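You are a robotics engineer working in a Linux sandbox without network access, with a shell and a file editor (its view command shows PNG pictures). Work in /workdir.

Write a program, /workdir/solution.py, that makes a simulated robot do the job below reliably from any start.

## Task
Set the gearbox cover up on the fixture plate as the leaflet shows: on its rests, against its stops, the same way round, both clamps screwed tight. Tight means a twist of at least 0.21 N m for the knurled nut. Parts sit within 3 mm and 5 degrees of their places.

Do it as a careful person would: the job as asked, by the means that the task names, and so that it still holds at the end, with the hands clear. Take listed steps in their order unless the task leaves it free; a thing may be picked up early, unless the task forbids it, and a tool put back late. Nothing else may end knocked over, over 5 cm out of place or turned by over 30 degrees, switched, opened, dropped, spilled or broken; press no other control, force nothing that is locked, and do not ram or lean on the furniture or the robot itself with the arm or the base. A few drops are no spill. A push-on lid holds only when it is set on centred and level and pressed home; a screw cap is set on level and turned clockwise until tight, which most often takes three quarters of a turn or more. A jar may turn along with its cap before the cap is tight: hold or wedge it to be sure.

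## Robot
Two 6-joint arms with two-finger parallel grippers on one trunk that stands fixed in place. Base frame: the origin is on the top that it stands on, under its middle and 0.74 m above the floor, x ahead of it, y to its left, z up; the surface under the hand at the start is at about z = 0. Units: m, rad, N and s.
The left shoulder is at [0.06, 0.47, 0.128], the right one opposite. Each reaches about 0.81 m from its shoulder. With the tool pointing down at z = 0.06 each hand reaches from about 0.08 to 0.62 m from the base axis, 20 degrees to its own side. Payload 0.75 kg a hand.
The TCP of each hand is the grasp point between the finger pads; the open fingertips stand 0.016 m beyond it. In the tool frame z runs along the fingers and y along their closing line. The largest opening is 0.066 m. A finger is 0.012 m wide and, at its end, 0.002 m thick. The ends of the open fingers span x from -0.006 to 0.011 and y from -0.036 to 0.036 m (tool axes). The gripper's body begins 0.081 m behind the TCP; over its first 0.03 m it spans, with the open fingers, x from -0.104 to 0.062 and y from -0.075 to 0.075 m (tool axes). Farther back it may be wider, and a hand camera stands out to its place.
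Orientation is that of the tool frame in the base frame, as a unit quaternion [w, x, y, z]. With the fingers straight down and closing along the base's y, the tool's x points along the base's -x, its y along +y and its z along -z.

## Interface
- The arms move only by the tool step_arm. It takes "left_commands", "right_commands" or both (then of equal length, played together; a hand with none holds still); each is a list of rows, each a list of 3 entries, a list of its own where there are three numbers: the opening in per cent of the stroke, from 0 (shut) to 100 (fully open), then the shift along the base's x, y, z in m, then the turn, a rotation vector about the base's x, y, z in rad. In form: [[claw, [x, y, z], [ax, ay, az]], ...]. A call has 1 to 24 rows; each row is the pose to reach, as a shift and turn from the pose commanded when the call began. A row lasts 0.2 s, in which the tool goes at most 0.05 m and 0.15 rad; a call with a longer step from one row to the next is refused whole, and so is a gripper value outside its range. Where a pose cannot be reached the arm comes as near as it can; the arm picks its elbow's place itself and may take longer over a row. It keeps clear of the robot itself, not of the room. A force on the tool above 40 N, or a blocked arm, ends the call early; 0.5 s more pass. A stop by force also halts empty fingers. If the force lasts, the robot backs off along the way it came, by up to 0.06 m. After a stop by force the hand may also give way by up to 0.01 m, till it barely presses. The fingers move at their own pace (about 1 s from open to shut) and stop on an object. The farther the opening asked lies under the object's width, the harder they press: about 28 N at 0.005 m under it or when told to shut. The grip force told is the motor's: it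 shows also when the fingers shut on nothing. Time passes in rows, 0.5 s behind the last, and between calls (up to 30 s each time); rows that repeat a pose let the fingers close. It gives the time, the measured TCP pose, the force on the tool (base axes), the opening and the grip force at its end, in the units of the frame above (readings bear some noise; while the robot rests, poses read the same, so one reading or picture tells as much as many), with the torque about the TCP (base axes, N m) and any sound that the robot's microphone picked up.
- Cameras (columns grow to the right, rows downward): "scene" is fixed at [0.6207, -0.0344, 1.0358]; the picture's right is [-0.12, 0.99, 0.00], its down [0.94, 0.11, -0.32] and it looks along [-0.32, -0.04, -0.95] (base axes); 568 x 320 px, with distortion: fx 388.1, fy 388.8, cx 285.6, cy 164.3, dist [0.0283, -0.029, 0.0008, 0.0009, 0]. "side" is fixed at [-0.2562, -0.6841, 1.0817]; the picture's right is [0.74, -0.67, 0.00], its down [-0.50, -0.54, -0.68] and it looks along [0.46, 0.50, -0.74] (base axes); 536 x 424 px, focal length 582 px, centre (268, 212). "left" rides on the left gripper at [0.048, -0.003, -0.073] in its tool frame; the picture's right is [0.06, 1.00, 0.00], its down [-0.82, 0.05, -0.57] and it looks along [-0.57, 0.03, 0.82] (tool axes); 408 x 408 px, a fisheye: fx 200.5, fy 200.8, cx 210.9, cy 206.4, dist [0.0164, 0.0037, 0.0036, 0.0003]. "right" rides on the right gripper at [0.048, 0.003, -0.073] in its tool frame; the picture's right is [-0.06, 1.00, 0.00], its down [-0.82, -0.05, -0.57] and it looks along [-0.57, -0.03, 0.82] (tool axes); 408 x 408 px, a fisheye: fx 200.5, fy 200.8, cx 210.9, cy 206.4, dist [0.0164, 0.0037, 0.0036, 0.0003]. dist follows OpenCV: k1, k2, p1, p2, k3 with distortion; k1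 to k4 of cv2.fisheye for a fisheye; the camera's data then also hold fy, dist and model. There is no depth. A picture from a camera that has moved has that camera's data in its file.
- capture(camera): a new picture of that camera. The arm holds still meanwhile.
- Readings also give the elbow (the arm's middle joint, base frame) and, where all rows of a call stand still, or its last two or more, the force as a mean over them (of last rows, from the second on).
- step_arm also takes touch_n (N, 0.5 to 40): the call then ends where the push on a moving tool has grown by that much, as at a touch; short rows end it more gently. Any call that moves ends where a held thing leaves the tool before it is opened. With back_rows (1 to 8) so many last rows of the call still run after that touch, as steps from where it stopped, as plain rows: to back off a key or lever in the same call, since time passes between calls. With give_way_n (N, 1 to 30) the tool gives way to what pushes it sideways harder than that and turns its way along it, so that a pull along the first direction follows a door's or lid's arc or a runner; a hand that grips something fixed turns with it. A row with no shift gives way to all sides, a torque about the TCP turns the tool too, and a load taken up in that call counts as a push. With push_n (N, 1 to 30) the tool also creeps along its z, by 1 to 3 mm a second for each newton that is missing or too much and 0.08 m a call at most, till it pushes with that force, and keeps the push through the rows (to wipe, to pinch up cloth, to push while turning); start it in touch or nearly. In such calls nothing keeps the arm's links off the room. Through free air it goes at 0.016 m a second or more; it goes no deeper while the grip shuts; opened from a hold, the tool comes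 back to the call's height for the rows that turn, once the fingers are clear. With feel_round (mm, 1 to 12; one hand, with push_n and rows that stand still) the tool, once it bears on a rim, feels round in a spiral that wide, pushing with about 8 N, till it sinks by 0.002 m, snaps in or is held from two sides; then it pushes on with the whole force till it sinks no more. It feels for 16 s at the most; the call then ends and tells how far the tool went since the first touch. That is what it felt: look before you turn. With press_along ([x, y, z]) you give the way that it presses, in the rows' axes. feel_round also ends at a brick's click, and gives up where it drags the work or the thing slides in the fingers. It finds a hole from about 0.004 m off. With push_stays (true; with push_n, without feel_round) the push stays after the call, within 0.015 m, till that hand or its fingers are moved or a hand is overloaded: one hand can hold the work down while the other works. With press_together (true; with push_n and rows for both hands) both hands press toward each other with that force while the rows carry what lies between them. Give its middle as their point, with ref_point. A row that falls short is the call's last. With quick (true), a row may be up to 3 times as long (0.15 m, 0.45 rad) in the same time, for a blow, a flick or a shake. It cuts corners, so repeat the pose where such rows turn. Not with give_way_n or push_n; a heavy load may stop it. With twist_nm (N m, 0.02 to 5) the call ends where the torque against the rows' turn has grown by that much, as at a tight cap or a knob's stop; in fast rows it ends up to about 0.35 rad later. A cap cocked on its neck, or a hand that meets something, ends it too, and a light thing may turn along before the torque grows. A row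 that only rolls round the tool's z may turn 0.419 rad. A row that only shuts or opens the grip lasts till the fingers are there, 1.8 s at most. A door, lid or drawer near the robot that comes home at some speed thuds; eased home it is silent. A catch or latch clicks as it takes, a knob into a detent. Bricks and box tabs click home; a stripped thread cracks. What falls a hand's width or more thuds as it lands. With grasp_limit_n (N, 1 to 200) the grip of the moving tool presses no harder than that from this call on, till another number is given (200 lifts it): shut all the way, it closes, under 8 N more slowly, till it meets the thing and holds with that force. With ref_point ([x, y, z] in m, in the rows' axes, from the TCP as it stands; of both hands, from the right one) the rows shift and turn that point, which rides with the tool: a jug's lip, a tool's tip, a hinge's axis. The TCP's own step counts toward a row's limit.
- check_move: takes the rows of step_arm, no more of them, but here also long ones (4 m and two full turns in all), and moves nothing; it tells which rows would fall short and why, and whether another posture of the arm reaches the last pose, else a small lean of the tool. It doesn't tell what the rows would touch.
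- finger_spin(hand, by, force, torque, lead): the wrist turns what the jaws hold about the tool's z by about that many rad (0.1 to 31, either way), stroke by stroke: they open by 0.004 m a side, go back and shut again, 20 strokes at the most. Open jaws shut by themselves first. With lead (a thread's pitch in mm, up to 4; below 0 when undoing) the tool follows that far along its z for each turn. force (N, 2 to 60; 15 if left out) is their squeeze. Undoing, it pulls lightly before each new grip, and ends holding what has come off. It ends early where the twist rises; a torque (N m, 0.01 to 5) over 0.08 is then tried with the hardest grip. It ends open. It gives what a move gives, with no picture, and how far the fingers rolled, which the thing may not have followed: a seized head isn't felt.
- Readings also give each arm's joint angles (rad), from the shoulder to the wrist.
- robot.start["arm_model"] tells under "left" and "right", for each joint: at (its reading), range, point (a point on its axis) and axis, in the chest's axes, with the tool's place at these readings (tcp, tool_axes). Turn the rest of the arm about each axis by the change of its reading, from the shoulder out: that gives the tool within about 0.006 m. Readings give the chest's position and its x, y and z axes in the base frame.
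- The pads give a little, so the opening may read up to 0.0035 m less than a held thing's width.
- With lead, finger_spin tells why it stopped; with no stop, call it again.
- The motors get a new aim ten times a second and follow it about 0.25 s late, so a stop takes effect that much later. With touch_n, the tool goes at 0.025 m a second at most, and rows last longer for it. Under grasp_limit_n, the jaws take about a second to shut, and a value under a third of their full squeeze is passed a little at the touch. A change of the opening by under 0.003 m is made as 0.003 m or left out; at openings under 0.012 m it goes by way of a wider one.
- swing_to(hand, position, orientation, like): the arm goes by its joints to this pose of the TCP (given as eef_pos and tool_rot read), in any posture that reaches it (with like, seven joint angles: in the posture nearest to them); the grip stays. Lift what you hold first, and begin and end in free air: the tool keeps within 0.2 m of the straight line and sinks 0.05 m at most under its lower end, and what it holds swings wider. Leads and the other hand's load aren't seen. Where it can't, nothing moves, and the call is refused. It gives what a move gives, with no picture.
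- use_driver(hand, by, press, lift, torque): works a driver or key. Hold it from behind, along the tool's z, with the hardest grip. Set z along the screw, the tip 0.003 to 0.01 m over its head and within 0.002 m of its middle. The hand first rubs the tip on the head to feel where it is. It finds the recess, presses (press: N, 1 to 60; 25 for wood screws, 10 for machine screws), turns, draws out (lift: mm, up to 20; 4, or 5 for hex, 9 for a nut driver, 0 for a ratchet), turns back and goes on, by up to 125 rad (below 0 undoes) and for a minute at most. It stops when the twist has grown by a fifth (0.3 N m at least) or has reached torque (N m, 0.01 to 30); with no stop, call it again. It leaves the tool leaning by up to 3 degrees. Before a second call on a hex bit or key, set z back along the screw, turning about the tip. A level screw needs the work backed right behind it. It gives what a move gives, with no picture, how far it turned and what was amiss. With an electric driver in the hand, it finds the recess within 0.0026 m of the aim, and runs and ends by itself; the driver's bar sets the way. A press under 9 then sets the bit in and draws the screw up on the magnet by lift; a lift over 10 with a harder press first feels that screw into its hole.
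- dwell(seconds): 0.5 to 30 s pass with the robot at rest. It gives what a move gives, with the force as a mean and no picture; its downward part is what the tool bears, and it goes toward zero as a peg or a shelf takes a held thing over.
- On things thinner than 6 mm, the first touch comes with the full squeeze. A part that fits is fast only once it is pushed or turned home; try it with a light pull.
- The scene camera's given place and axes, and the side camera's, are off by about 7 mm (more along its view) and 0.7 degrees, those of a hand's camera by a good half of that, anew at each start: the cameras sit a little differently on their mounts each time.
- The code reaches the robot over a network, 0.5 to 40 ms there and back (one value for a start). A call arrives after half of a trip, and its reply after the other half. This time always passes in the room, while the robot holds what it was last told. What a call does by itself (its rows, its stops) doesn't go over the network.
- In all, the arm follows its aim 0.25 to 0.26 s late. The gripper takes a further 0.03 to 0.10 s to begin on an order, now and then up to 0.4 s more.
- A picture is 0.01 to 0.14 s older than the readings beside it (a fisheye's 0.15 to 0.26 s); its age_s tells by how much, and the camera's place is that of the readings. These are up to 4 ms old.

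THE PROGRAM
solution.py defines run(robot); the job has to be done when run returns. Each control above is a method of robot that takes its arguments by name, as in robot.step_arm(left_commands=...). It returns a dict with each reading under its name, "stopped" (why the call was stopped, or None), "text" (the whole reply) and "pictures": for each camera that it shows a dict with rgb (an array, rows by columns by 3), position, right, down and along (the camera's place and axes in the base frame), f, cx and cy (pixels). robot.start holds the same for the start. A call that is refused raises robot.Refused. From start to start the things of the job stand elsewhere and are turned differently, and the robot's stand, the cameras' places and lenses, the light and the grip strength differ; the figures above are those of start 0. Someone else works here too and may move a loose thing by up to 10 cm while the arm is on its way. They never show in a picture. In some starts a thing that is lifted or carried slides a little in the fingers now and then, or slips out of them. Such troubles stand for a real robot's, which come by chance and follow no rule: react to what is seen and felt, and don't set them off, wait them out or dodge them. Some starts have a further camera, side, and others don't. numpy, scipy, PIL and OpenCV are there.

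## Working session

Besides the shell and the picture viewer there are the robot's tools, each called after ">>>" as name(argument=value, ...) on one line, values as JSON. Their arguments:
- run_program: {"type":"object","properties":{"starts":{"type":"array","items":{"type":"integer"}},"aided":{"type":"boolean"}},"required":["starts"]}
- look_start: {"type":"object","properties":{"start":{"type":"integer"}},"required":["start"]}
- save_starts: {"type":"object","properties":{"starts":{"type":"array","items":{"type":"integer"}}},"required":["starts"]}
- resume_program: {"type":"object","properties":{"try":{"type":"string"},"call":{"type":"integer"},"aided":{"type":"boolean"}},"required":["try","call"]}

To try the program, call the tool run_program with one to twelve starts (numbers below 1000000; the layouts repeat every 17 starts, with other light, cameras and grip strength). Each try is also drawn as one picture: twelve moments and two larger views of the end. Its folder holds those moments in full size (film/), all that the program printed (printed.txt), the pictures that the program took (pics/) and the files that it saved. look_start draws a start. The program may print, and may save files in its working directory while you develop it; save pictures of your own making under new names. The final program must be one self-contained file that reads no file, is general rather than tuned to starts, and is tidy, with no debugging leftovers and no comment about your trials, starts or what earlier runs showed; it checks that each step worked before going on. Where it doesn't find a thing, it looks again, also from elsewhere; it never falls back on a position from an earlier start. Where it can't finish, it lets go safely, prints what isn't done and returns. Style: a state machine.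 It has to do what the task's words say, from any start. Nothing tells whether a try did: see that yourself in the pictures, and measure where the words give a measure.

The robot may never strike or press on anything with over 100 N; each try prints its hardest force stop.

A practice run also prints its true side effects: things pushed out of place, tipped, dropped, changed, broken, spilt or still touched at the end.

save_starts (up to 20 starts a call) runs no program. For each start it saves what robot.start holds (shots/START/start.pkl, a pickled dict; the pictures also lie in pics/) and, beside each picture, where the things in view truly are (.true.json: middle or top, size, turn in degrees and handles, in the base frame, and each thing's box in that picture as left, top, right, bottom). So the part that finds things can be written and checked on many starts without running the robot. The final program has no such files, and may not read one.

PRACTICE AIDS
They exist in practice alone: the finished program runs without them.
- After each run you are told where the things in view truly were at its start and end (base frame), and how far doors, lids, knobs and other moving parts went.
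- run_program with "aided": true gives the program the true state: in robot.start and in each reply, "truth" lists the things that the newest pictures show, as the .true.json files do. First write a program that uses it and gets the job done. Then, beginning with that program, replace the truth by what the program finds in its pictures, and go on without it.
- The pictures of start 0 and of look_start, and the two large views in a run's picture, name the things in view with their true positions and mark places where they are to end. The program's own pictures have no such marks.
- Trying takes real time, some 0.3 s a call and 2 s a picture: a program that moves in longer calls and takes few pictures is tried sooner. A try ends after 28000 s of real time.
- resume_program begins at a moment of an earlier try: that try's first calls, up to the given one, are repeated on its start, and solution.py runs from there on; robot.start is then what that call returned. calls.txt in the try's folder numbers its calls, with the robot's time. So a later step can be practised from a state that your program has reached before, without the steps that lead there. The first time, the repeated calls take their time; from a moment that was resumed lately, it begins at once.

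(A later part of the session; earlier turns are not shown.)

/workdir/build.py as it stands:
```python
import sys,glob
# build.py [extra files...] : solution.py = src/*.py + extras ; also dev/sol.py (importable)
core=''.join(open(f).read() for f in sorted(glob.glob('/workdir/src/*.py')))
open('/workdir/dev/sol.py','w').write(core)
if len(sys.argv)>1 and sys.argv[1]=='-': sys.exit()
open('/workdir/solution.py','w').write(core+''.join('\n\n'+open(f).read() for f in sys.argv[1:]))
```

```bash
cd /workdir && sed -n '/    def put(self):/,/    def lay_down/p' src/i_job.py; sed -n '/    def accept/,/def in_place/p' src/i_job.py; sed -n 1,20p src/i_job.py
```

```text
    def put(self):
        world, load, target = self.world, self.load, self.way.target
        arm, kind, fitting = load.arm, load.kind, target is self.site
        entry = kind.entry if world.on_plate(target) else 0.0
        place = self.way.put.tool @ inv(self.way.put.grasp.pose)
        if fitting and kind is COVER:
            place = place @ shift(*COVER_CLEARANCE, 0)
        self.take_turn(arm)
        hover = shift(EZ * (entry + 18 * MM)) @ place @ load.grasp.pose
        self.travel(arm, hover)
        arm.settle(hover, 2.5 * MM)
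        view, plate = self.measure_load(), world.plate
        if entry:
            world.track_plate(view)
            place = world.plate @ inv(plate) @ place
        seat = place @ load.grasp.pose
        arm.settle(shift(EZ * (entry + 5 * MM)) @ seat, kind.play)
        if entry and kind is COVER:
            for height in (34 * MM, 22 * MM):   # between the studs, and just over the stops
                arm.settle(shift(EZ * height) @ seat, kind.play, 3 * MM)
        elif entry:
            seat = self.thread_in(arm, seat, entry)
        height = THREAD_LENGTH if fitting and kind is NUT else 0.0
        if self.lower(arm, seat, height - 5 * MM) > height + 5 * MM:
            raise Setback(f"the {kind.name} does not go down to its seat")
        if fitting and kind is COVER:
            self.slide_home()
        elif fitting and kind not in PINS:
            self.measure_load()
            if not load.shows or load.part.tilt > 12 * DEG:
                raise Setback(f"the {kind.name} has tipped over on the stud")
        self.part = Thing(kind, shift(EZ * height) @ target.pose if fitting else place)
        world.loose.append(self.part)
        self.let_go(self.way.put.opening)
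        return State.CHECK

    def thread_in(self, arm, seat, entry):
        """Lower the load past its entry, feeling round if it bears on the rim. Returns the seat as found."""
        if self.lower(arm, seat, entry - 13 * MM) > entry - 5 * MM:
            arm.feel_round()
        offset = difference(seat, arm.pose)[:3]
        if offset[2] > entry - 4 * MM:
            raise Setback(f"the {self.load.kind.name} does not find its way in")
        return shift(offset * [1, 1, 0]) @ seat

    def lower(self, arm, seat, height):
        """Aim at a height over a seat; returns the height that the hand gets to."""
        stopped = arm.follow(arm.line(arm.pose, shift(EZ * height) @ seat, 2 * MM) or [], learn=False)
        if stopped or not self.load.held:
            raise Setback(f"putting the {self.load.kind.name} down was cut short: {stopped or 'it slipped'}")
        return arm.pose[2, 3] - seat[2, 3]

    def slide_home(self):
        """Slide the cover on its rests till it just touches its stops, which a push would tip in their holes.
        The fingers open under an unchanged aim, so that the arm does not drag the cover off again."""
        load, arm = self.load, self.load.arm
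        goal = levelled(self.site.pose, 0.0) @ inv(levelled(load.part.pose, 0.0)) @ arm.pose
        for _ in range(5):
            arm.settle(goal, 0.35 * MM, MM)
            if stop_misfit(load.part, self.site) < 0.35 * MM:
                break
        arm.opening = STROKE
        arm.play([arm.aim] * 3)

    def let_go(self, opening):
        arm = self.load.arm
        arm.relax()
        arm.grip(opening)
        self.load = None
        self.lift(arm, 30 * MM)

    def lay_down(self):
    def accept(self, part, site):
        self.world.loose.remove(part)
        site.part, site.done = part, part.kind not in (COVER, NUT)
        return State.CHOOSE

    def align(self):
        """Measure the cover against the plate. Where it is not flush with its stops, take it again and slide it."""
        world, site, cover = self.world, self.site, self.site.part
        world.loose.append(cover)
        site.part = None
        takes = Planner(world, cover).stances(cover)
        if not takes:
            raise Setback("no hand gets at the cover")
        take = min(takes, key=lambda take: take.cost + 10 * norm(difference(take.arm.pose, take.tool)[:3]))
        arm = take.arm
        self.take_turn(arm)
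        arm.opening = STROKE
        for height in (30, 50, 70):
            self.travel(arm, shift(EZ * height * MM) @ take.tool)
            view = arm.look()
            tracked, seen = world.track_plate(view), sought(Thing(COVER, site.pose), [view])
            if tracked and seen.score > GOOD_SCORE:
                break
        if not site.filled(seen, [view]):
            raise Setback("the cover does not lie on its rests")
        cover.pose = seen.pose
        if stop_misfit(cover, site) < (0.55 + 0.06 * self.visits[State.ALIGN]) * MM:
            self.accept(cover, site)
            site.done = True
            return State.CHOOSE
        arm.settle(shift(EZ * 22 * MM) @ cover.pose @ take.grasp.pose, 1.2 * MM)
        self.load = self.shut_on(arm, cover, take.grasp, cover.pose @ take.grasp.pose)
        world.loose.remove(cover)
        self.measure_load()
        self.slide_home()
        site.part = Thing(COVER, site.pose)
        self.let_go(STROKE)
        return State.ALIGN

    @staticmethod
    def in_place(seen, target):
# ----------------------------------------------------------------------------------------------
# The job
# ----------------------------------------------------------------------------------------------

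REST_HEIGHT, CLAMP_HEIGHT = 16 * MM, 42 * MM
COVER_SEAT = np.array([-0.65, 1.2]) * MM       # the cover's middle on the plate when it touches the stops
COVER_CLEARANCE = np.array([3.5, -3.5]) * MM   # from there to where it is let down
COVER_CONTACTS = np.array([[-65, 12.5, 0], [-50, 27, 0], [50, 27, 0]]) * MM   # with the end stop and the side stops
BEARING_TORQUE = 0.14   # tells that a nut has met its clamp
LEAST_TORQUE = 0.27     # the 0.21 N m asked for and the wrist's own friction
TIGHT_TORQUE = 0.33     # the same with a margin, which is given up bit by bit where the fingers slide first
ROLL = 2.7              # the last joint's swing to either side in a stroke
NUT_OPENING = 39 * MM
# How far a load may be from where it is supposed, along and about: the pads, their closing line, the vertical.
SHIFTED = np.r_[1.5 * MM, 1.5 * MM, 0.05 * MM, 0.02 * DEG, 0.3 * DEG, 0.3 * DEG]
SLID = np.r_[0.25 * MM, 0.25 * MM, 0.6 * MM, 0.02 * DEG, 0.5 * DEG, 0.1 * DEG]
SWUNG = np.r_[0.25 * MM, 0.25 * MM, 1.5 * MM, 0.02 * DEG, 5 * DEG, 0.1 * DEG]
MOST_FAILURES = 5   # to put one load somewhere
MOST_STROKES = 20
```

```bash
cd /workdir && ls && grep -n "trial" -r src/ && wc -l solution.py
```

```text
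__pycache__
build.py
dev
ed.py
lg.sh
mk.sh
p1.py
p10.py
p11.py
p12.py
p13.py
p14.py
p2.py
p3.py
p4.py
p5.py
p6.py
p7.py
p8.py
p9.py
pics
runs
sheet.py
shots
solution.py
src
src_024
src_027
src_029
src_034
start0
up.py
v
src/d_plate.py:40:            trial = pose @ twist(change)
src/d_plate.py:41:            return np.r_[((view.project(carried(trial, points)) - pixels) * weights).ravel(),
src/d_plate.py:42:                         untwist(inv(start) @ trial) / slack]
2357 solution.py
```

```bash
cd /workdir && sed -i 's/\btrial\b/moved/g' src/d_plate.py && sed -n 28,55p src/d_plate.py && python build.py && python -m py_compile solution.py && cp -r src src_042 && md5sum solution.py && awk 'length>120' solution.py | wc -l
```

```text
@dataclass
class PlateSighting:
    pose: np.ndarray    # as seen from the view's pose; it may be a little out of level
    holes: np.ndarray   # the holes that were measured, in the plate's frame
    pixels: np.ndarray  # and where they are in the picture


def fit_points(view, start, points, pixels, slack=LOOSELY):
    """The pose that brings points onto their pixels, and the remaining errors."""
    pose, weights = start, np.ones((len(points), 1))
    for _ in range(3):
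        def residual(change):
            moved = pose @ twist(change)
            return np.r_[((view.project(carried(moved, points)) - pixels) * weights).ravel(),
                         untwist(inv(start) @ moved) / slack]
        pose = pose @ twist(gauss_newton(residual, 6, 1))
        errors = norm(view.project(carried(pose, points)) - pixels, axis=1)
        weights = 1 / np.hypot(1, errors[:, None] / max(0.5, np.median(errors)))
    return pose, errors


def hole_lattice(view, near):
    """A pose on the lattice of holes around a point, and the lattice points that show a hole."""
    ground = grid((near[0] - 0.22, near[0] + 0.22), (near[1] - 0.22, near[1] + 0.22), MM, PLATE_TOP)
    pixels = view.project(ground)
    top = cv2.GaussianBlur(sample(view.gray, pixels), (0, 0), 1.3)
    ring = cv2.circle(np.zeros((17, 17), np.uint8), (8, 8), 8, 1)
    low, high = cv2.erode(top, ring), cv2.dilate(top, ring)
53792a52c144477abf0e64926f382632  solution.py
0
```

>>> run_program(starts=[119,120,121,122,123,124,125,126])

```text
start 119: the program ran to its end; ended at 1654 s after 754 calls; force stops 0; side effects: none; picture: runs/042_start119/film.png
truly, at the start (base frame, m): fixture plate middle [0.342, -0.09, 0.054], turned -90.0 degrees; rest button middle [0.327, 0.085, 0.026], turned -90.0 degrees; rest button middle [0.422, 0.331, 0.008], turned 5.0 degrees; rest button middle [0.376, 0.24, 0.025], turned -126.0 degrees; stop post middle [0.473, -0.146, 0.033], turned 104.0 degrees; stop post middle [0.415, 0.164, 0.033], turned -68.0 degrees; stop post middle [0.564, 0.188, 0.009], turned 89.0 degrees; cast gearbox cover middle [0.472, 0.14, 0.025], turned 93.0 degrees; heel clamp middle [0.43, -0.28, 0.041], turned -90.0 degrees; heel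 clamp middle [0.43, -0.36, 0.041], turned -90.0 degrees; knurled nut middle [0.501, -0.34, 0.02], turned 93.0 degrees; knurled nut middle [0.359, -0.454, 0.013], turned 177.0 degrees; measuring fixture kit board middle [0.372, -0.09, 0.012], turned -90.0 degrees; red banana plug middle [0.252, 0.295, 0.006], turned -90.0 degrees; clamp holder middle [0.432, -0.32, 0.036], turned -90.0 degrees; red test lead middle [0.406, 0.316, 0.003]
truly, at the end (base frame, m): fixture plate middle [0.342, -0.09, 0.054], turned -90.0 degrees; rest button middle [0.329, -0.04, 0.037], turned -14.0 degrees; rest button middle [0.354, -0.09, 0.037], turned -57.0 degrees; rest button middle [0.329, -0.14, 0.037], turned 161.0 degrees; stop post middle [0.354, -0.015, 0.045], turned 165.0 degrees; stop post middle [0.379, -0.041, 0.045], turned -53.0 degrees; stop post middle [0.379, -0.141, 0.045], turned -34.0 degrees; cast gearbox cover middle [0.342, -0.09, 0.063], turned -90.0 degrees; heel clamp middle [0.303, -0.14, 0.055], turned -90.0 degrees; heel clamp middle [0.303, -0.04, 0.055], turned -90.0 degrees; knurled nut middle [0.304, -0.04, 0.083], turned 100.0 degrees; knurled nut middle [0.304, -0.14, 0.083], turned 116.0 degrees; yellow banana plug middle [0.252, 0.38, 0.006], turned -90.0 degrees; red banana plug middle [0.252, 0.335, 0.006], turned -90.0 degrees; yellow banana plug middle [0.252, 0.42, 0.006], turned -90.0 degrees; red banana plug middle [0.252, 0.295, 0.006], turned -90.0 degrees

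start 120: the program ran to its end; ended at 1522 s after 704 calls; force stops 0; side effects: none; picture: runs/042_start120/film.png
truly, at the start (base frame, m): fixture plate middle [0.342, -0.04, 0.054], turned -90.0 degrees; rest button middle [0.378, 0.213, 0.02], turned -22.0 degrees; rest button middle [0.327, 0.19, 0.026], turned -90.0 degrees; rest button middle [0.327, 0.16, 0.025], turned -76.0 degrees; stop post middle [0.457, -0.033, 0.033], turned 34.0 degrees; stop post middle [0.342, 0.233, 0.033], turned 41.0 degrees; stop post middle [0.404, 0.307, 0.033], turned 70.0 degrees; cast gearbox cover middle [0.472, 0.19, 0.025], turned 93.0 degrees; heel clamp middle [0.43, -0.23, 0.041], turned -90.0 degrees; heel clamp middle [0.43, -0.31, 0.041], turned -90.0 degrees; knurled nut middle [0.322, -0.32, 0.02], turned -11.0 degrees; knurled nut middle [0.392, -0.379, 0.02], turned -27.0 degrees; measuring fixture kit board middle [0.372, -0.04, 0.012], turned -90.0 degrees; clamp holder middle [0.432, -0.27, 0.036], turned -90.0 degrees; red banana plug middle [0.252, 0.345, 0.006], turned -90.0 degrees; red test lead middle [0.406, 0.365, 0.003]
truly, at the end (base frame, m): fixture plate middle [0.342, -0.04, 0.054], turned -90.0 degrees; rest button middle [0.354, -0.04, 0.037], turned 113.0 degrees; rest button middle [0.33, -0.09, 0.037], turned 141.0 degrees; rest button middle [0.33, 0.01, 0.037], turned -32.0 degrees; stop post middle [0.38, 0.01, 0.045], turned 79.0 degrees; stop post middle [0.354, 0.035, 0.045], turned 10.0 degrees; stop post middle [0.38, -0.09, 0.045], turned -17.0 degrees; cast gearbox cover middle [0.343, -0.039, 0.063], turned -90.0 degrees; heel clamp middle [0.303, 0.01, 0.055], turned -90.0 degrees; heel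 clamp middle [0.302, -0.09, 0.055], turned -90.0 degrees; knurled nut middle [0.304, -0.09, 0.083], turned -46.0 degrees; knurled nut middle [0.305, 0.01, 0.083], turned -31.0 degrees; red banana plug middle [0.252, 0.345, 0.006], turned -90.0 degrees; red banana plug middle [0.252, 0.385, 0.006], turned -90.0 degrees; black banana plug middle [0.252, -0.425, 0.006], turned -90.0 degrees; yellow banana plug middle [0.252, 0.43, 0.006], turned -90.0 degrees

start 121: the program ran to its end; ended at 1775 s after 786 calls; force stops 0; side effects: none; picture: runs/042_start121/film.png
truly, at the start (base frame, m): fixture plate middle [0.292, -0.09, 0.054], turned -90.0 degrees; rest button middle [0.31, 0.208, 0.02], turned 66.0 degrees; rest button middle [0.294, 0.243, 0.025], turned 81.0 degrees; rest button middle [0.373, 0.253, 0.025], turned 48.0 degrees; stop post middle [0.43, -0.048, 0.033], turned 140.0 degrees; stop post middle [0.449, 0.24, 0.033], turned -163.0 degrees; stop post middle [0.515, 0.199, 0.009], turned 90.0 degrees; cast gearbox cover middle [0.422, 0.14, 0.025], turned 93.0 degrees; heel clamp middle [0.38, -0.28, 0.041], turned -90.0 degrees; heel clamp middle [0.38, -0.36, 0.041], turned -90.0 degrees; knurled nut middle [0.291, -0.397, 0.02], turned 130.0 degrees; knurled nut middle [0.359, -0.456, 0.013], turned 32.0 degrees; measuring fixture kit board middle [0.322, -0.09, 0.012], turned -90.0 degrees; clamp holder middle [0.382, -0.32, 0.036], turned -90.0 degrees; leaflet middle [0.589, -0.05, 0.133], turned -90.0 degrees; red banana plug middle [0.202, 0.295, 0.006], turned -90.0 degrees
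truly, at the end (base frame, m): fixture plate middle [0.292, -0.09, 0.054], turned -90.0 degrees; rest button middle [0.304, -0.091, 0.037], turned 71.0 degrees; rest button middle [0.279, -0.14, 0.037], turned -25.0 degrees; stop post middle [0.33, -0.04, 0.045], turned -172.0 degrees; stop post middle [0.305, -0.015, 0.045], turned 107.0 degrees; stop post middle [0.33, -0.14, 0.045], turned -43.0 degrees; cast gearbox cover middle [0.292, -0.09, 0.063], turned -90.0 degrees; heel clamp middle [0.253, -0.14, 0.055], turned -90.0 degrees; heel clamp middle [0.253, -0.04, 0.055], turned -90.0 degrees; knurled nut middle [0.255, -0.04, 0.083], turned 139.0 degrees; knurled nut middle [0.255, -0.14, 0.083], turned 130.0 degrees; yellow banana plug middle [0.202, 0.38, 0.006], turned -90.0 degrees; red banana plug middle [0.202, 0.335, 0.006], turned -90.0 degrees; yellow banana plug middle [0.202, 0.42, 0.006], turned -90.0 degrees; red banana plug middle [0.202, 0.295, 0.006], turned -90.0 degrees; black banana plug middle [0.202, -0.475, 0.006], turned -90.0 degrees

start 122: the program ran to its end; ended at 1814 s after 757 calls; force stops 0; side effects: none; picture: runs/042_start122/film.png
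truly, at the start (base frame, m): fixture plate middle [0.292, -0.09, 0.054], turned -90.0 degrees; rest button middle [0.243, 0.211, 0.02], turned -110.0 degrees; rest button middle [0.268, 0.05, 0.02], turned -23.0 degrees; rest button middle [0.476, 0.215, 0.025], turned 165.0 degrees; stop post middle [0.328, 0.101, 0.021], turned 154.0 degrees; stop post middle [0.389, 0.285, 0.012], turned -14.0 degrees; stop post middle [0.305, 0.188, 0.033], turned 38.0 degrees; cast gearbox cover middle [0.422, 0.14, 0.025], turned 93.0 degrees; heel clamp middle [0.38, -0.28, 0.041], turned -90.0 degrees; heel clamp middle [0.38, -0.36, 0.041], turned -90.0 degrees; knurled nut middle [0.272, -0.245, 0.02], turned 22.0 degrees; knurled nut middle [0.363, -0.454, 0.013], turned -2.0 degrees; measuring fixture kit board middle [0.322, -0.09, 0.012], turned -90.0 degrees; clamp holder middle [0.382, -0.32, 0.036], turned -90.0 degrees; red test lead middle [0.356, 0.315, 0.003]; red banana plug middle [0.202, 0.295, 0.006], turned -90.0 degrees
truly, at the end (base frame, m): fixture plate middle [0.292, -0.09, 0.054], turned -90.0 degrees; rest button middle [0.279, -0.14, 0.037], turned -57.0 degrees; rest button middle [0.305, -0.09, 0.037], turned -108.0 degrees; rest button middle [0.279, -0.04, 0.037], turned 149.0 degrees; stop post middle [0.33, -0.04, 0.045], turned -15.0 degrees; stop post middle [0.33, -0.14, 0.045], turned 169.0 degrees; stop post middle [0.305, -0.015, 0.045], turned -15.0 degrees; cast gearbox cover middle [0.293, -0.089, 0.063], turned -90.0 degrees; heel clamp middle [0.253, -0.139, 0.055], turned -90.0 degrees; heel clamp middle [0.252, -0.041, 0.055], turned -90.0 degrees; knurled nut middle [0.255, -0.04, 0.083], turned -58.0 degrees; knurled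 nut middle [0.255, -0.14, 0.083], turned 93.0 degrees; yellow banana plug middle [0.202, 0.38, 0.006], turned -90.0 degrees; red banana plug middle [0.202, 0.335, 0.006], turned -90.0 degrees; yellow banana plug middle [0.202, 0.42, 0.006], turned -90.0 degrees; red banana plug middle [0.202, 0.295, 0.006], turned -90.0 degrees

start 123: the program ran to its end; ended at 1787 s after 867 calls; force stops 0; side effects: none; picture: runs/042_start123/film.png
truly, at the start (base frame, m): fixture plate middle [0.394, -0.042, 0.054], turned -73.0 degrees; rest button middle [0.35, 0.239, 0.025], turned -103.0 degrees; rest button middle [0.433, 0.292, 0.025], turned -87.0 degrees; rest button middle [0.308, 0.217, 0.02], turned -159.0 degrees; stop post middle [0.362, 0.138, 0.033], turned -84.0 degrees; stop post middle [0.47, 0.309, 0.033], turned -139.0 degrees; stop post middle [0.525, 0.246, 0.033], turned -96.0 degrees; cast gearbox cover middle [0.472, 0.19, 0.025], turned 93.0 degrees; heel clamp middle [0.43, -0.23, 0.041], turned -90.0 degrees; heel clamp middle [0.43, -0.31, 0.041], turned -90.0 degrees; knurled nut middle [0.322, -0.23, 0.02], turned -90.0 degrees; knurled nut middle [0.351, -0.317, 0.02], turned 147.0 degrees; measuring fixture kit board middle [0.372, -0.04, 0.012], turned -90.0 degrees; clamp holder middle [0.432, -0.27, 0.036], turned -90.0 degrees; red banana plug middle [0.252, 0.345, 0.006], turned -90.0 degrees; red test lead middle [0.406, 0.365, 0.003]
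truly, at the end (base frame, m): fixture plate middle [0.394, -0.042, 0.054], turned -73.0 degrees; rest button middle [0.397, -0.094, 0.037], turned 44.0 degrees; rest button middle [0.406, -0.039, 0.037], turned -80.0 degrees; stop post middle [0.445, -0.079, 0.045], turned -24.0 degrees; stop post middle [0.384, 0.033, 0.045], turned -125.0 degrees; stop post middle [0.416, 0.016, 0.045], turned -126.0 degrees; cast gearbox cover middle [0.394, -0.041, 0.063], turned -73.0 degrees; heel clamp middle [0.341, -0.007, 0.055], turned -72.0 degrees; heel clamp middle [0.372, -0.103, 0.055], turned -72.0 degrees; knurled nut middle [0.373, -0.101, 0.083], turned 171.0 degrees; knurled nut middle [0.344, -0.006, 0.083], turned 119.0 degrees; red banana plug middle [0.252, 0.345, 0.006], turned -90.0 degrees; red banana plug middle [0.252, 0.385, 0.006], turned -90.0 degrees; black banana plug middle [0.252, -0.425, 0.006], turned -90.0 degrees; yellow banana plug middle [0.252, 0.43, 0.006], turned -90.0 degrees; black banana plug middle [0.252, -0.465, 0.006], turned -90.0 degrees
HAND_OVER: the left arm was stopped: stopped in row 1 (left hand): the held thing left the tool; the commanded pose is now the measured one

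start 124: the program ran to its end; ended at 1523 s after 722 calls; force stops 0; side effects: none; picture: runs/042_start124/film.png
truly, at the start (base frame, m): fixture plate middle [0.374, -0.04, 0.054], turned -14.0 degrees; rest button middle [0.412, 0.211, 0.025], turned -161.0 degrees; rest button middle [0.359, 0.187, 0.025], turned -78.0 degrees; rest button middle [0.327, 0.245, 0.026], turned -90.0 degrees; stop post middle [0.363, 0.121, 0.021], turned -112.0 degrees; stop post middle [0.456, 0.301, 0.033], turned 75.0 degrees; stop post middle [0.402, 0.295, 0.033], turned -37.0 degrees; cast gearbox cover middle [0.472, 0.19, 0.025], turned 93.0 degrees; heel clamp middle [0.43, -0.23, 0.041], turned -90.0 degrees; heel clamp middle [0.43, -0.31, 0.041], turned -90.0 degrees; knurled nut middle [0.509, -0.349, 0.02], turned 139.0 degrees; knurled nut middle [0.349, -0.342, 0.02], turned -107.0 degrees; measuring fixture kit board middle [0.372, -0.04, 0.012], turned -90.0 degrees; clamp holder middle [0.432, -0.27, 0.036], turned -90.0 degrees; red banana plug middle [0.252, 0.345, 0.006], turned -90.0 degrees; leaflet middle [0.639, 0.0, 0.133], turned -90.0 degrees
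truly, at the end (base frame, m): fixture plate middle [0.374, -0.04, 0.054], turned -14.0 degrees; rest button middle [0.42, -0.064, 0.037], turned -175.0 degrees; rest button middle [0.322, -0.041, 0.037], turned -136.0 degrees; rest button middle [0.377, -0.028, 0.037], turned 180.0 degrees; stop post middle [0.431, -0.015, 0.045], turned -154.0 degrees; stop post middle [0.304, -0.011, 0.045], turned 91.0 degrees; stop post middle [0.334, 0.008, 0.045], turned -114.0 degrees; cast gearbox cover middle [0.374, -0.04, 0.063], turned -13.0 degrees; heel clamp middle [0.413, -0.091, 0.055], turned -14.0 degrees; heel clamp middle [0.317, -0.066, 0.055], turned -14.0 degrees; knurled nut middle [0.317, -0.065, 0.083], turned 90.0 degrees; knurled nut middle [0.414, -0.088, 0.083], turned -12.0 degrees; red banana plug middle [0.252, 0.345, 0.006], turned -90.0 degrees; red banana plug middle [0.252, 0.385, 0.006], turned -90.0 degrees; black banana plug middle [0.252, -0.425, 0.006], turned -90.0 degrees; yellow banana plug middle [0.252, 0.43, 0.006], turned -90.0 degrees

start 125: the program ran to its end; ended at 1615 s after 781 calls; force stops 0; side effects: none; picture: runs/042_start125/film.png
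truly, at the start (base frame, m): fixture plate middle [0.375, -0.067, 0.054], turned -23.0 degrees; rest button middle [0.375, 0.164, 0.02], turned 157.0 degrees; rest button middle [0.385, 0.248, 0.025], turned 117.0 degrees; rest button middle [0.47, 0.252, 0.025], turned -160.0 degrees; stop post middle [0.363, 0.076, 0.021], turned -41.0 degrees; stop post middle [0.427, 0.241, 0.033], turned -100.0 degrees; stop post middle [0.351, 0.227, 0.021], turned 145.0 degrees; cast gearbox cover middle [0.472, 0.14, 0.025], turned 93.0 degrees; heel clamp middle [0.43, -0.28, 0.041], turned -90.0 degrees; heel clamp middle [0.43, -0.36, 0.041], turned -90.0 degrees; knurled nut middle [0.322, -0.28, 0.02], turned -90.0 degrees; knurled nut middle [0.353, -0.344, 0.02], turned 156.0 degrees; measuring fixture kit board middle [0.372, -0.09, 0.012], turned -90.0 degrees; red banana plug middle [0.252, 0.295, 0.006], turned -90.0 degrees; red test lead middle [0.406, 0.315, 0.003]; clamp holder middle [0.432, -0.32, 0.036], turned -90.0 degrees
truly, at the end (base frame, m): fixture plate middle [0.375, -0.067, 0.054], turned -23.0 degrees; rest button middle [0.38, -0.055, 0.037], turned -170.0 degrees; rest button middle [0.416, -0.098, 0.037], turned -78.0 degrees; rest button middle [0.324, -0.059, 0.037], turned -143.0 degrees; stop post middle [0.436, -0.052, 0.045], turned -79.0 degrees; stop post middle [0.31, -0.026, 0.045], turned -142.0 degrees; stop post middle [0.343, -0.013, 0.045], turned -41.0 degrees; cast gearbox cover middle [0.374, -0.066, 0.063], turned -23.0 degrees; heel clamp middle [0.313, -0.084, 0.055], turned -23.0 degrees; heel clamp middle [0.407, -0.122, 0.055], turned -22.0 degrees; knurled nut middle [0.314, -0.082, 0.083], turned -89.0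 degrees; knurled nut middle [0.407, -0.121, 0.083], turned 69.0 degrees; yellow banana plug middle [0.252, 0.38, 0.006], turned -90.0 degrees; red banana plug middle [0.252, 0.335, 0.006], turned -90.0 degrees; yellow banana plug middle [0.252, 0.42, 0.006], turned -90.0 degrees; red banana plug middle [0.252, 0.295, 0.006], turned -90.0 degrees

start 126: the program ran to its end; ended at 1532 s after 741 calls; force stops 0; side effects: none; picture: runs/042_start126/film.png
truly, at the start (base frame, m): fixture plate middle [0.336, -0.098, 0.054], turned -2.0 degrees; rest button middle [0.304, 0.18, 0.025], turned 178.0 degrees; rest button middle [0.277, 0.14, 0.026], turned -90.0 degrees; rest button middle [0.37, 0.235, 0.025], turned 48.0 degrees; stop post middle [0.334, 0.022, 0.033], turned 61.0 degrees; stop post middle [0.41, 0.252, 0.033], turned 25.0 degrees; stop post middle [0.309, 0.213, 0.033], turned 105.0 degrees; cast gearbox cover middle [0.422, 0.14, 0.025], turned 93.0 degrees; heel clamp middle [0.38, -0.28, 0.041], turned -90.0 degrees; heel clamp middle [0.38, -0.36, 0.041], turned -90.0 degrees; knurled nut middle [0.381, -0.425, 0.02], turned 8.0 degrees; knurled nut middle [0.466, -0.351, 0.02], turned 97.0 degrees; measuring fixture kit board middle [0.322, -0.09, 0.012], turned -90.0 degrees; clamp holder middle [0.382, -0.32, 0.036], turned -90.0 degrees; leaflet middle [0.589, -0.05, 0.133], turned -90.0 degrees; red test lead middle [0.356, 0.315, 0.003]
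truly, at the end (base frame, m): fixture plate middle [0.336, -0.098, 0.054], turned -2.0 degrees; rest button middle [0.336, -0.086, 0.037], turned 106.0 degrees; rest button middle [0.386, -0.112, 0.037], turned -90.0 degrees; rest button middle [0.286, -0.109, 0.037], turned -60.0 degrees; stop post middle [0.261, -0.083, 0.045], turned 61.0 degrees; stop post middle [0.287, -0.059, 0.045], turned -36.0 degrees; stop post middle [0.387, -0.062, 0.045], turned 58.0 degrees; cast gearbox cover middle [0.335, -0.098, 0.063], turned -2.0 degrees; heel clamp middle [0.384, -0.139, 0.055], turned -1.0 degrees; heel clamp middle [0.285, -0.136, 0.055], turned -1.0 degrees; knurled nut middle [0.285, -0.134, 0.083], turned -58.0 degrees; knurled nut middle [0.385, -0.137, 0.083], turned 91.0 degrees; yellow banana plug middle [0.202, 0.38, 0.006], turned -90.0 degrees; red banana plug middle [0.202, 0.335, 0.006], turned -90.0 degrees; yellow banana plug middle [0.202, 0.42, 0.006], turned -90.0 degrees; red banana plug middle [0.202, 0.295, 0.006], turned -90.0 degrees
```

```bash
cd /workdir && md5sum solution.py && ls runs | tail -12 && for s in 119 120 121 122 123 124 125 126; do echo "== $s"; cat runs/042_start$s/printed.txt | tail -8; done
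```

```text
53792a52c144477abf0e64926f382632  solution.py
040_start112
040_start113
040_start115
041_start113
042_start119
042_start120
042_start121
042_start122
042_start123
042_start124
042_start125
042_start126
== 119
== 120
== 121
== 122
== 123
HAND_OVER: the left arm was stopped: stopped in row 1 (left hand): the held thing left the tool; the commanded pose is now the measured one
== 124
== 125
== 126
```

View /workdir/runs/042_start123/film.png

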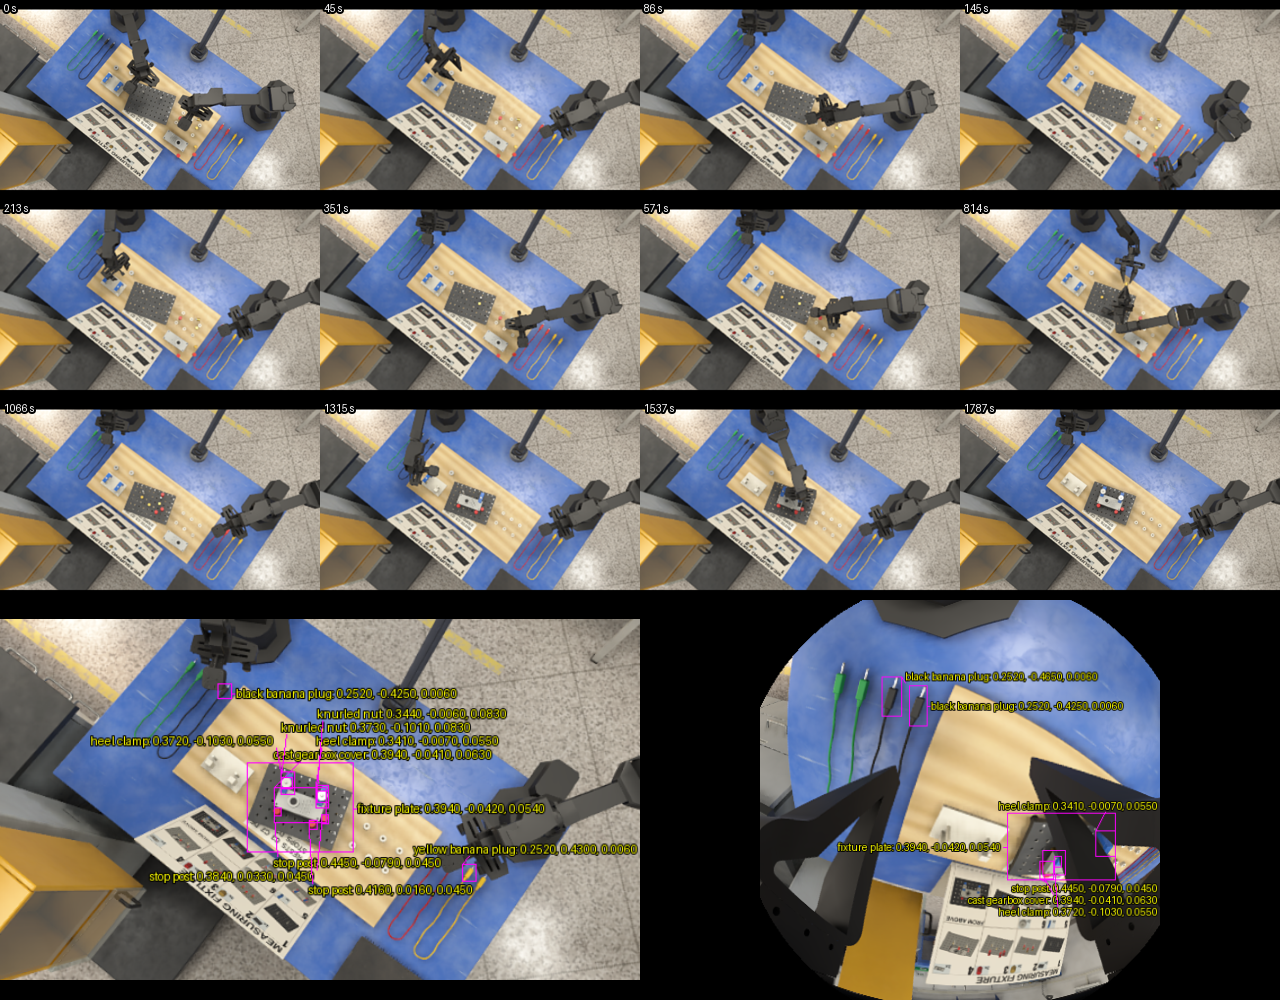

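```bash
cd /workdir && md5sum solution.py && grep -n -i "left the tool\|thud\|crack" runs/042_start1*/calls.txt | cut -c1-260 | head -20; ls runs/042_start123 runs/042_start123/film; ls runs/042_start123/pics | wc -l; head -5 runs/042_start123/calls.txt | cut -c1-250
```

```text
53792a52c144477abf0e64926f382632  solution.py
runs/042_start123:
calls.txt
film
film.png
pics
printed.txt
solution.py

runs/042_start123/film:
00_0s.png
01_45s.png
02_86s.png
03_145s.png
04_213s.png
05_351s.png
06_571s.png
07_814s.png
08_1066s.png
09_1315s.png
10_1537s.png
11_1787s.png
348
1 0.8 s swing_to
2 1.5 s swing_to
3 1.5 s capture
4 5.3 s step_arm
5 10.8 s step_arm
```

>>> run_program(starts=[127,128,129,130,131])

```text
start 127: the program ran to its end; ended at 1522 s after 799 calls; force stops 0; side effects: none; picture: runs/043_start127/film.png
truly, at the start (base frame, m): fixture plate middle [0.342, -0.04, 0.054], turned -90.0 degrees; rest button middle [0.37, 0.185, 0.025], turned -76.0 degrees; rest button middle [0.343, 0.233, 0.025], turned -68.0 degrees; rest button middle [0.459, 0.299, 0.025], turned -159.0 degrees; stop post middle [0.479, 0.077, 0.033], turned -36.0 degrees; stop post middle [0.398, 0.28, 0.033], turned 103.0 degrees; stop post middle [0.333, 0.17, 0.033], turned 23.0 degrees; cast gearbox cover middle [0.472, 0.19, 0.025], turned 93.0 degrees; heel clamp middle [0.43, -0.23, 0.041], turned -90.0 degrees; heel clamp middle [0.43, -0.31, 0.041], turned -90.0 degrees; knurled nut middle [0.351, -0.264, 0.02], turned 149.0 degrees; knurled nut middle [0.406, -0.4, 0.012], turned -65.0 degrees; measuring fixture kit board middle [0.372, -0.04, 0.012], turned -90.0 degrees; clamp holder middle [0.432, -0.27, 0.036], turned -90.0 degrees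; red banana plug middle [0.252, 0.345, 0.006], turned -90.0 degrees; red test lead middle [0.406, 0.365, 0.003]
truly, at the end (base frame, m): fixture plate middle [0.342, -0.04, 0.054], turned -90.0 degrees; rest button middle [0.329, 0.01, 0.037], turned -14.0 degrees; rest button middle [0.329, -0.09, 0.037], turned 165.0 degrees; stop post middle [0.38, -0.09, 0.045], turned 25.0 degrees; stop post middle [0.355, 0.035, 0.045], turned 74.0 degrees; stop post middle [0.38, 0.01, 0.045], turned 21.0 degrees; cast gearbox cover middle [0.342, -0.039, 0.063], turned -90.0 degrees; heel clamp middle [0.303, -0.089, 0.055], turned -90.0 degrees; heel clamp middle [0.303, 0.011, 0.055], turned -90.0 degrees; knurled nut middle [0.305, 0.01, 0.083], turned 128.0 degrees; knurled nut middle [0.304, -0.09, 0.083], turned -58.0 degrees; red banana plug middle [0.252, 0.345, 0.006], turned -90.0 degrees; red banana plug middle [0.252, 0.385, 0.006], turned -90.0 degrees; black banana plug middle [0.252, -0.425, 0.006], turned -90.0 degrees; yellow banana plug middle [0.252, 0.43, 0.006], turned -90.0 degrees; black banana plug middle [0.252, -0.465, 0.006], turned -90.0 degrees

start 128: the program ran to its end; ended at 1593 s after 794 calls; force stops 0; side effects: none; picture: runs/043_start128/film.png
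truly, at the start (base frame, m): fixture plate middle [0.342, -0.04, 0.054], turned -90.0 degrees; rest button middle [0.334, 0.158, 0.02], turned -163.0 degrees; rest button middle [0.476, 0.283, 0.025], turned -48.0 degrees; rest button middle [0.604, 0.251, 0.008], turned -122.0 degrees; stop post middle [0.477, -0.061, 0.033], turned -21.0 degrees; stop post middle [0.322, 0.223, 0.033], turned 75.0 degrees; stop post middle [0.433, 0.321, 0.021], turned -156.0 degrees; cast gearbox cover middle [0.472, 0.19, 0.025], turned 93.0 degrees; heel clamp middle [0.43, -0.23, 0.041], turned -90.0 degrees; heel clamp middle [0.43, -0.31, 0.041], turned -90.0 degrees; knurled nut middle [0.391, -0.399, 0.013], turned 89.0 degrees; knurled nut middle [0.356, -0.307, 0.02], turned -42.0 degrees; measuring fixture kit board middle [0.372, -0.04, 0.012], turned -90.0 degrees; clamp holder middle [0.432, -0.27, 0.036], turned -90.0 degrees; red banana plug middle [0.252, 0.345, 0.006], turned -90.0 degrees; leaflet middle [0.639, 0.0, 0.133], turned -90.0 degrees
truly, at the end (base frame, m): fixture plate middle [0.342, -0.04, 0.054], turned -90.0 degrees; rest button middle [0.33, -0.09, 0.037], turned -54.0 degrees; rest button middle [0.33, 0.01, 0.037], turned 166.0 degrees; rest button middle [0.354, -0.041, 0.037], turned -104.0 degrees; stop post middle [0.38, 0.01, 0.045], turned 10.0 degrees; stop post middle [0.38, -0.09, 0.045], turned 167.0 degrees; stop post middle [0.355, 0.035, 0.045], turned 174.0 degrees; cast gearbox cover middle [0.343, -0.039, 0.063], turned -90.0 degrees; heel clamp middle [0.303, -0.089, 0.055], turned -90.0 degrees; heel clamp middle [0.302, 0.009, 0.055], turned -90.0 degrees; knurled nut middle [0.305, -0.09, 0.083], turned 164.0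 degrees; knurled nut middle [0.305, 0.01, 0.083], turned -99.0 degrees; red banana plug middle [0.252, 0.345, 0.006], turned -90.0 degrees; red banana plug middle [0.252, 0.385, 0.006], turned -90.0 degrees; black banana plug middle [0.252, -0.425, 0.006], turned -90.0 degrees; yellow banana plug middle [0.252, 0.43, 0.006], turned -90.0 degrees

start 129: the program ran to its end; ended at 1596 s after 794 calls; force stops 0; side effects: none; picture: runs/043_start129/film.png
truly, at the start (base frame, m): fixture plate middle [0.342, -0.09, 0.054], turned -90.0 degrees; rest button middle [0.405, 0.207, 0.025], turned -116.0 degrees; rest button middle [0.363, 0.162, 0.025], turned -72.0 degrees; rest button middle [0.384, 0.269, 0.013], turned 164.0 degrees; stop post middle [0.497, -0.076, 0.033], turned 44.0 degrees; stop post middle [0.322, 0.216, 0.033], turned -121.0 degrees; stop post middle [0.484, 0.245, 0.033], turned 143.0 degrees; cast gearbox cover middle [0.472, 0.14, 0.025], turned 93.0 degrees; heel clamp middle [0.43, -0.28, 0.041], turned -90.0 degrees; heel clamp middle [0.43, -0.36, 0.041], turned -90.0 degrees; knurled nut middle [0.45, -0.449, 0.013], turned 121.0 degrees; knurled nut middle [0.363, -0.455, 0.013], turned -5.0 degrees; measuring fixture kit board middle [0.372, -0.09, 0.012], turned -90.0 degrees; red banana plug middle [0.252, 0.295, 0.006], turned -90.0 degrees; red test lead middle [0.406, 0.315, 0.003]; red banana plug middle [0.252, 0.335, 0.006], turned -90.0 degrees
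truly, at the end (base frame, m): fixture plate middle [0.342, -0.09, 0.054], turned -90.0 degrees; rest button middle [0.33, -0.04, 0.037], turned -27.0 degrees; rest button middle [0.355, -0.09, 0.037], turned -104.0 degrees; rest button middle [0.33, -0.14, 0.037], turned 123.0 degrees; stop post middle [0.38, -0.04, 0.045], turned 89.0 degrees; stop post middle [0.354, -0.015, 0.045], turned -74.0 degrees; stop post middle [0.38, -0.14, 0.045], turned 79.0 degrees; cast gearbox cover middle [0.343, -0.089, 0.063], turned -90.0 degrees; heel clamp middle [0.304, -0.04, 0.055], turned -89.0 degrees; heel clamp middle [0.304, -0.139, 0.055], turned -89.0 degrees; knurled nut middle [0.305, -0.04, 0.083], turned -146.0 degrees; knurled nut middle [0.305, -0.14, 0.083], turned -64.0 degrees; yellow banana plug middle [0.252, 0.38, 0.006], turned -90.0 degrees; red banana plug middle [0.252, 0.335, 0.006], turned -90.0 degrees; yellow banana plug middle [0.252, 0.42, 0.006], turned -90.0 degrees; red banana plug middle [0.252, 0.295, 0.006], turned -90.0 degrees

start 130: the program ran to its end; ended at 1545 s after 754 calls; force stops 0; side effects: none; picture: runs/043_start130/film.png
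truly, at the start (base frame, m): fixture plate middle [0.292, -0.09, 0.054], turned -90.0 degrees; rest button middle [0.291, 0.231, 0.025], turned 27.0 degrees; rest button middle [0.308, 0.157, 0.025], turned 111.0 degrees; rest button middle [0.375, 0.313, 0.013], turned -177.0 degrees; stop post middle [0.283, -0.239, 0.033], turned 31.0 degrees; stop post middle [0.409, 0.248, 0.033], turned 97.0 degrees; stop post middle [0.317, 0.195, 0.033], turned 3.0 degrees; cast gearbox cover middle [0.422, 0.14, 0.025], turned 93.0 degrees; heel clamp middle [0.38, -0.28, 0.041], turned -90.0 degrees; heel clamp middle [0.38, -0.36, 0.041], turned -90.0 degrees; knurled nut middle [0.297, -0.39, 0.02], turned -30.0 degrees; knurled nut middle [0.401, -0.414, 0.02], turned -93.0 degrees; measuring fixture kit board middle [0.322, -0.09, 0.012], turned -90.0 degrees; red test lead middle [0.356, 0.315, 0.003]; red banana plug middle [0.202, 0.295, 0.006], turned -90.0 degrees; clamp holder middle [0.382, -0.32, 0.036], turned -90.0 degrees
truly, at the end (base frame, m): fixture plate middle [0.292, -0.09, 0.054], turned -90.0 degrees; rest button middle [0.28, -0.14, 0.037], turned -61.0 degrees; rest button middle [0.28, -0.04, 0.037], turned 171.0 degrees; rest button middle [0.305, -0.09, 0.037], turned 132.0 degrees; stop post middle [0.304, -0.015, 0.045], turned 45.0 degrees; stop post middle [0.33, -0.04, 0.045], turned 68.0 degrees; stop post middle [0.33, -0.14, 0.045], turned -42.0 degrees; cast gearbox cover middle [0.293, -0.089, 0.063], turned -90.0 degrees; heel clamp middle [0.254, -0.14, 0.055], turned -90.0 degrees; heel clamp middle [0.254, -0.04, 0.055], turned -90.0 degrees; knurled nut middle [0.255, -0.14, 0.083], turned -14.0 degrees; knurled nut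 middle [0.255, -0.04, 0.083], turned -88.0 degrees; yellow banana plug middle [0.202, 0.38, 0.006], turned -90.0 degrees; red banana plug middle [0.202, 0.335, 0.006], turned -90.0 degrees; yellow banana plug middle [0.202, 0.42, 0.006], turned -90.0 degrees; red banana plug middle [0.202, 0.295, 0.006], turned -90.0 degrees

start 131: the program ran to its end; ended at 1546 s after 750 calls; force stops 0; side effects: none; picture: runs/043_start131/film.png
truly, at the start (base frame, m): fixture plate middle [0.342, -0.09, 0.054], turned -90.0 degrees; rest button middle [0.439, 0.272, 0.013], turned -69.0 degrees; rest button middle [0.373, 0.254, 0.025], turned -127.0 degrees; rest button middle [0.593, 0.203, 0.013], turned 83.0 degrees; stop post middle [0.345, 0.129, 0.022], turned -59.0 degrees; stop post middle [0.39, 0.215, 0.033], turned -9.0 degrees; stop post middle [0.335, 0.241, 0.033], turned -124.0 degrees; cast gearbox cover middle [0.472, 0.14, 0.025], turned 93.0 degrees; heel clamp middle [0.43, -0.28, 0.041], turned -90.0 degrees; heel clamp middle [0.43, -0.36, 0.041], turned -90.0 degrees; knurled nut middle [0.321, -0.306, 0.02], turned -95.0 degrees; knurled nut middle [0.504, -0.403, 0.02], turned 83.0 degrees; measuring fixture kit board middle [0.372, -0.09, 0.012], turned -90.0 degrees; red banana plug middle [0.252, 0.295, 0.006], turned -90.0 degrees; clamp holder middle [0.432, -0.32, 0.036], turned -90.0 degrees; red test lead middle [0.406, 0.315, 0.003]
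truly, at the end (base frame, m): fixture plate middle [0.342, -0.09, 0.054], turned -90.0 degrees; rest button middle [0.329, -0.14, 0.037], turned -113.0 degrees; rest button middle [0.33, -0.04, 0.037], turned 129.0 degrees; rest button middle [0.354, -0.09, 0.037], turned 56.0 degrees; stop post middle [0.38, -0.14, 0.045], turned -153.0 degrees; stop post middle [0.355, -0.015, 0.045], turned -25.0 degrees; stop post middle [0.38, -0.04, 0.045], turned -79.0 degrees; cast gearbox cover middle [0.343, -0.09, 0.063], turned -90.0 degrees; heel clamp middle [0.302, -0.139, 0.055], turned -90.0 degrees; heel clamp middle [0.302, -0.04, 0.055], turned -90.0 degrees; knurled nut middle [0.304, -0.14, 0.083], turned 174.0 degrees; knurled nut middle [0.305, -0.04, 0.083], turned 51.0 degrees; yellow banana plug middle [0.252, 0.38, 0.006], turned -90.0 degrees; red banana plug middle [0.252, 0.335, 0.006], turned -90.0 degrees; yellow banana plug middle [0.252, 0.42, 0.006], turned -90.0 degrees; red banana plug middle [0.252, 0.295, 0.006], turned -90.0 degrees
```

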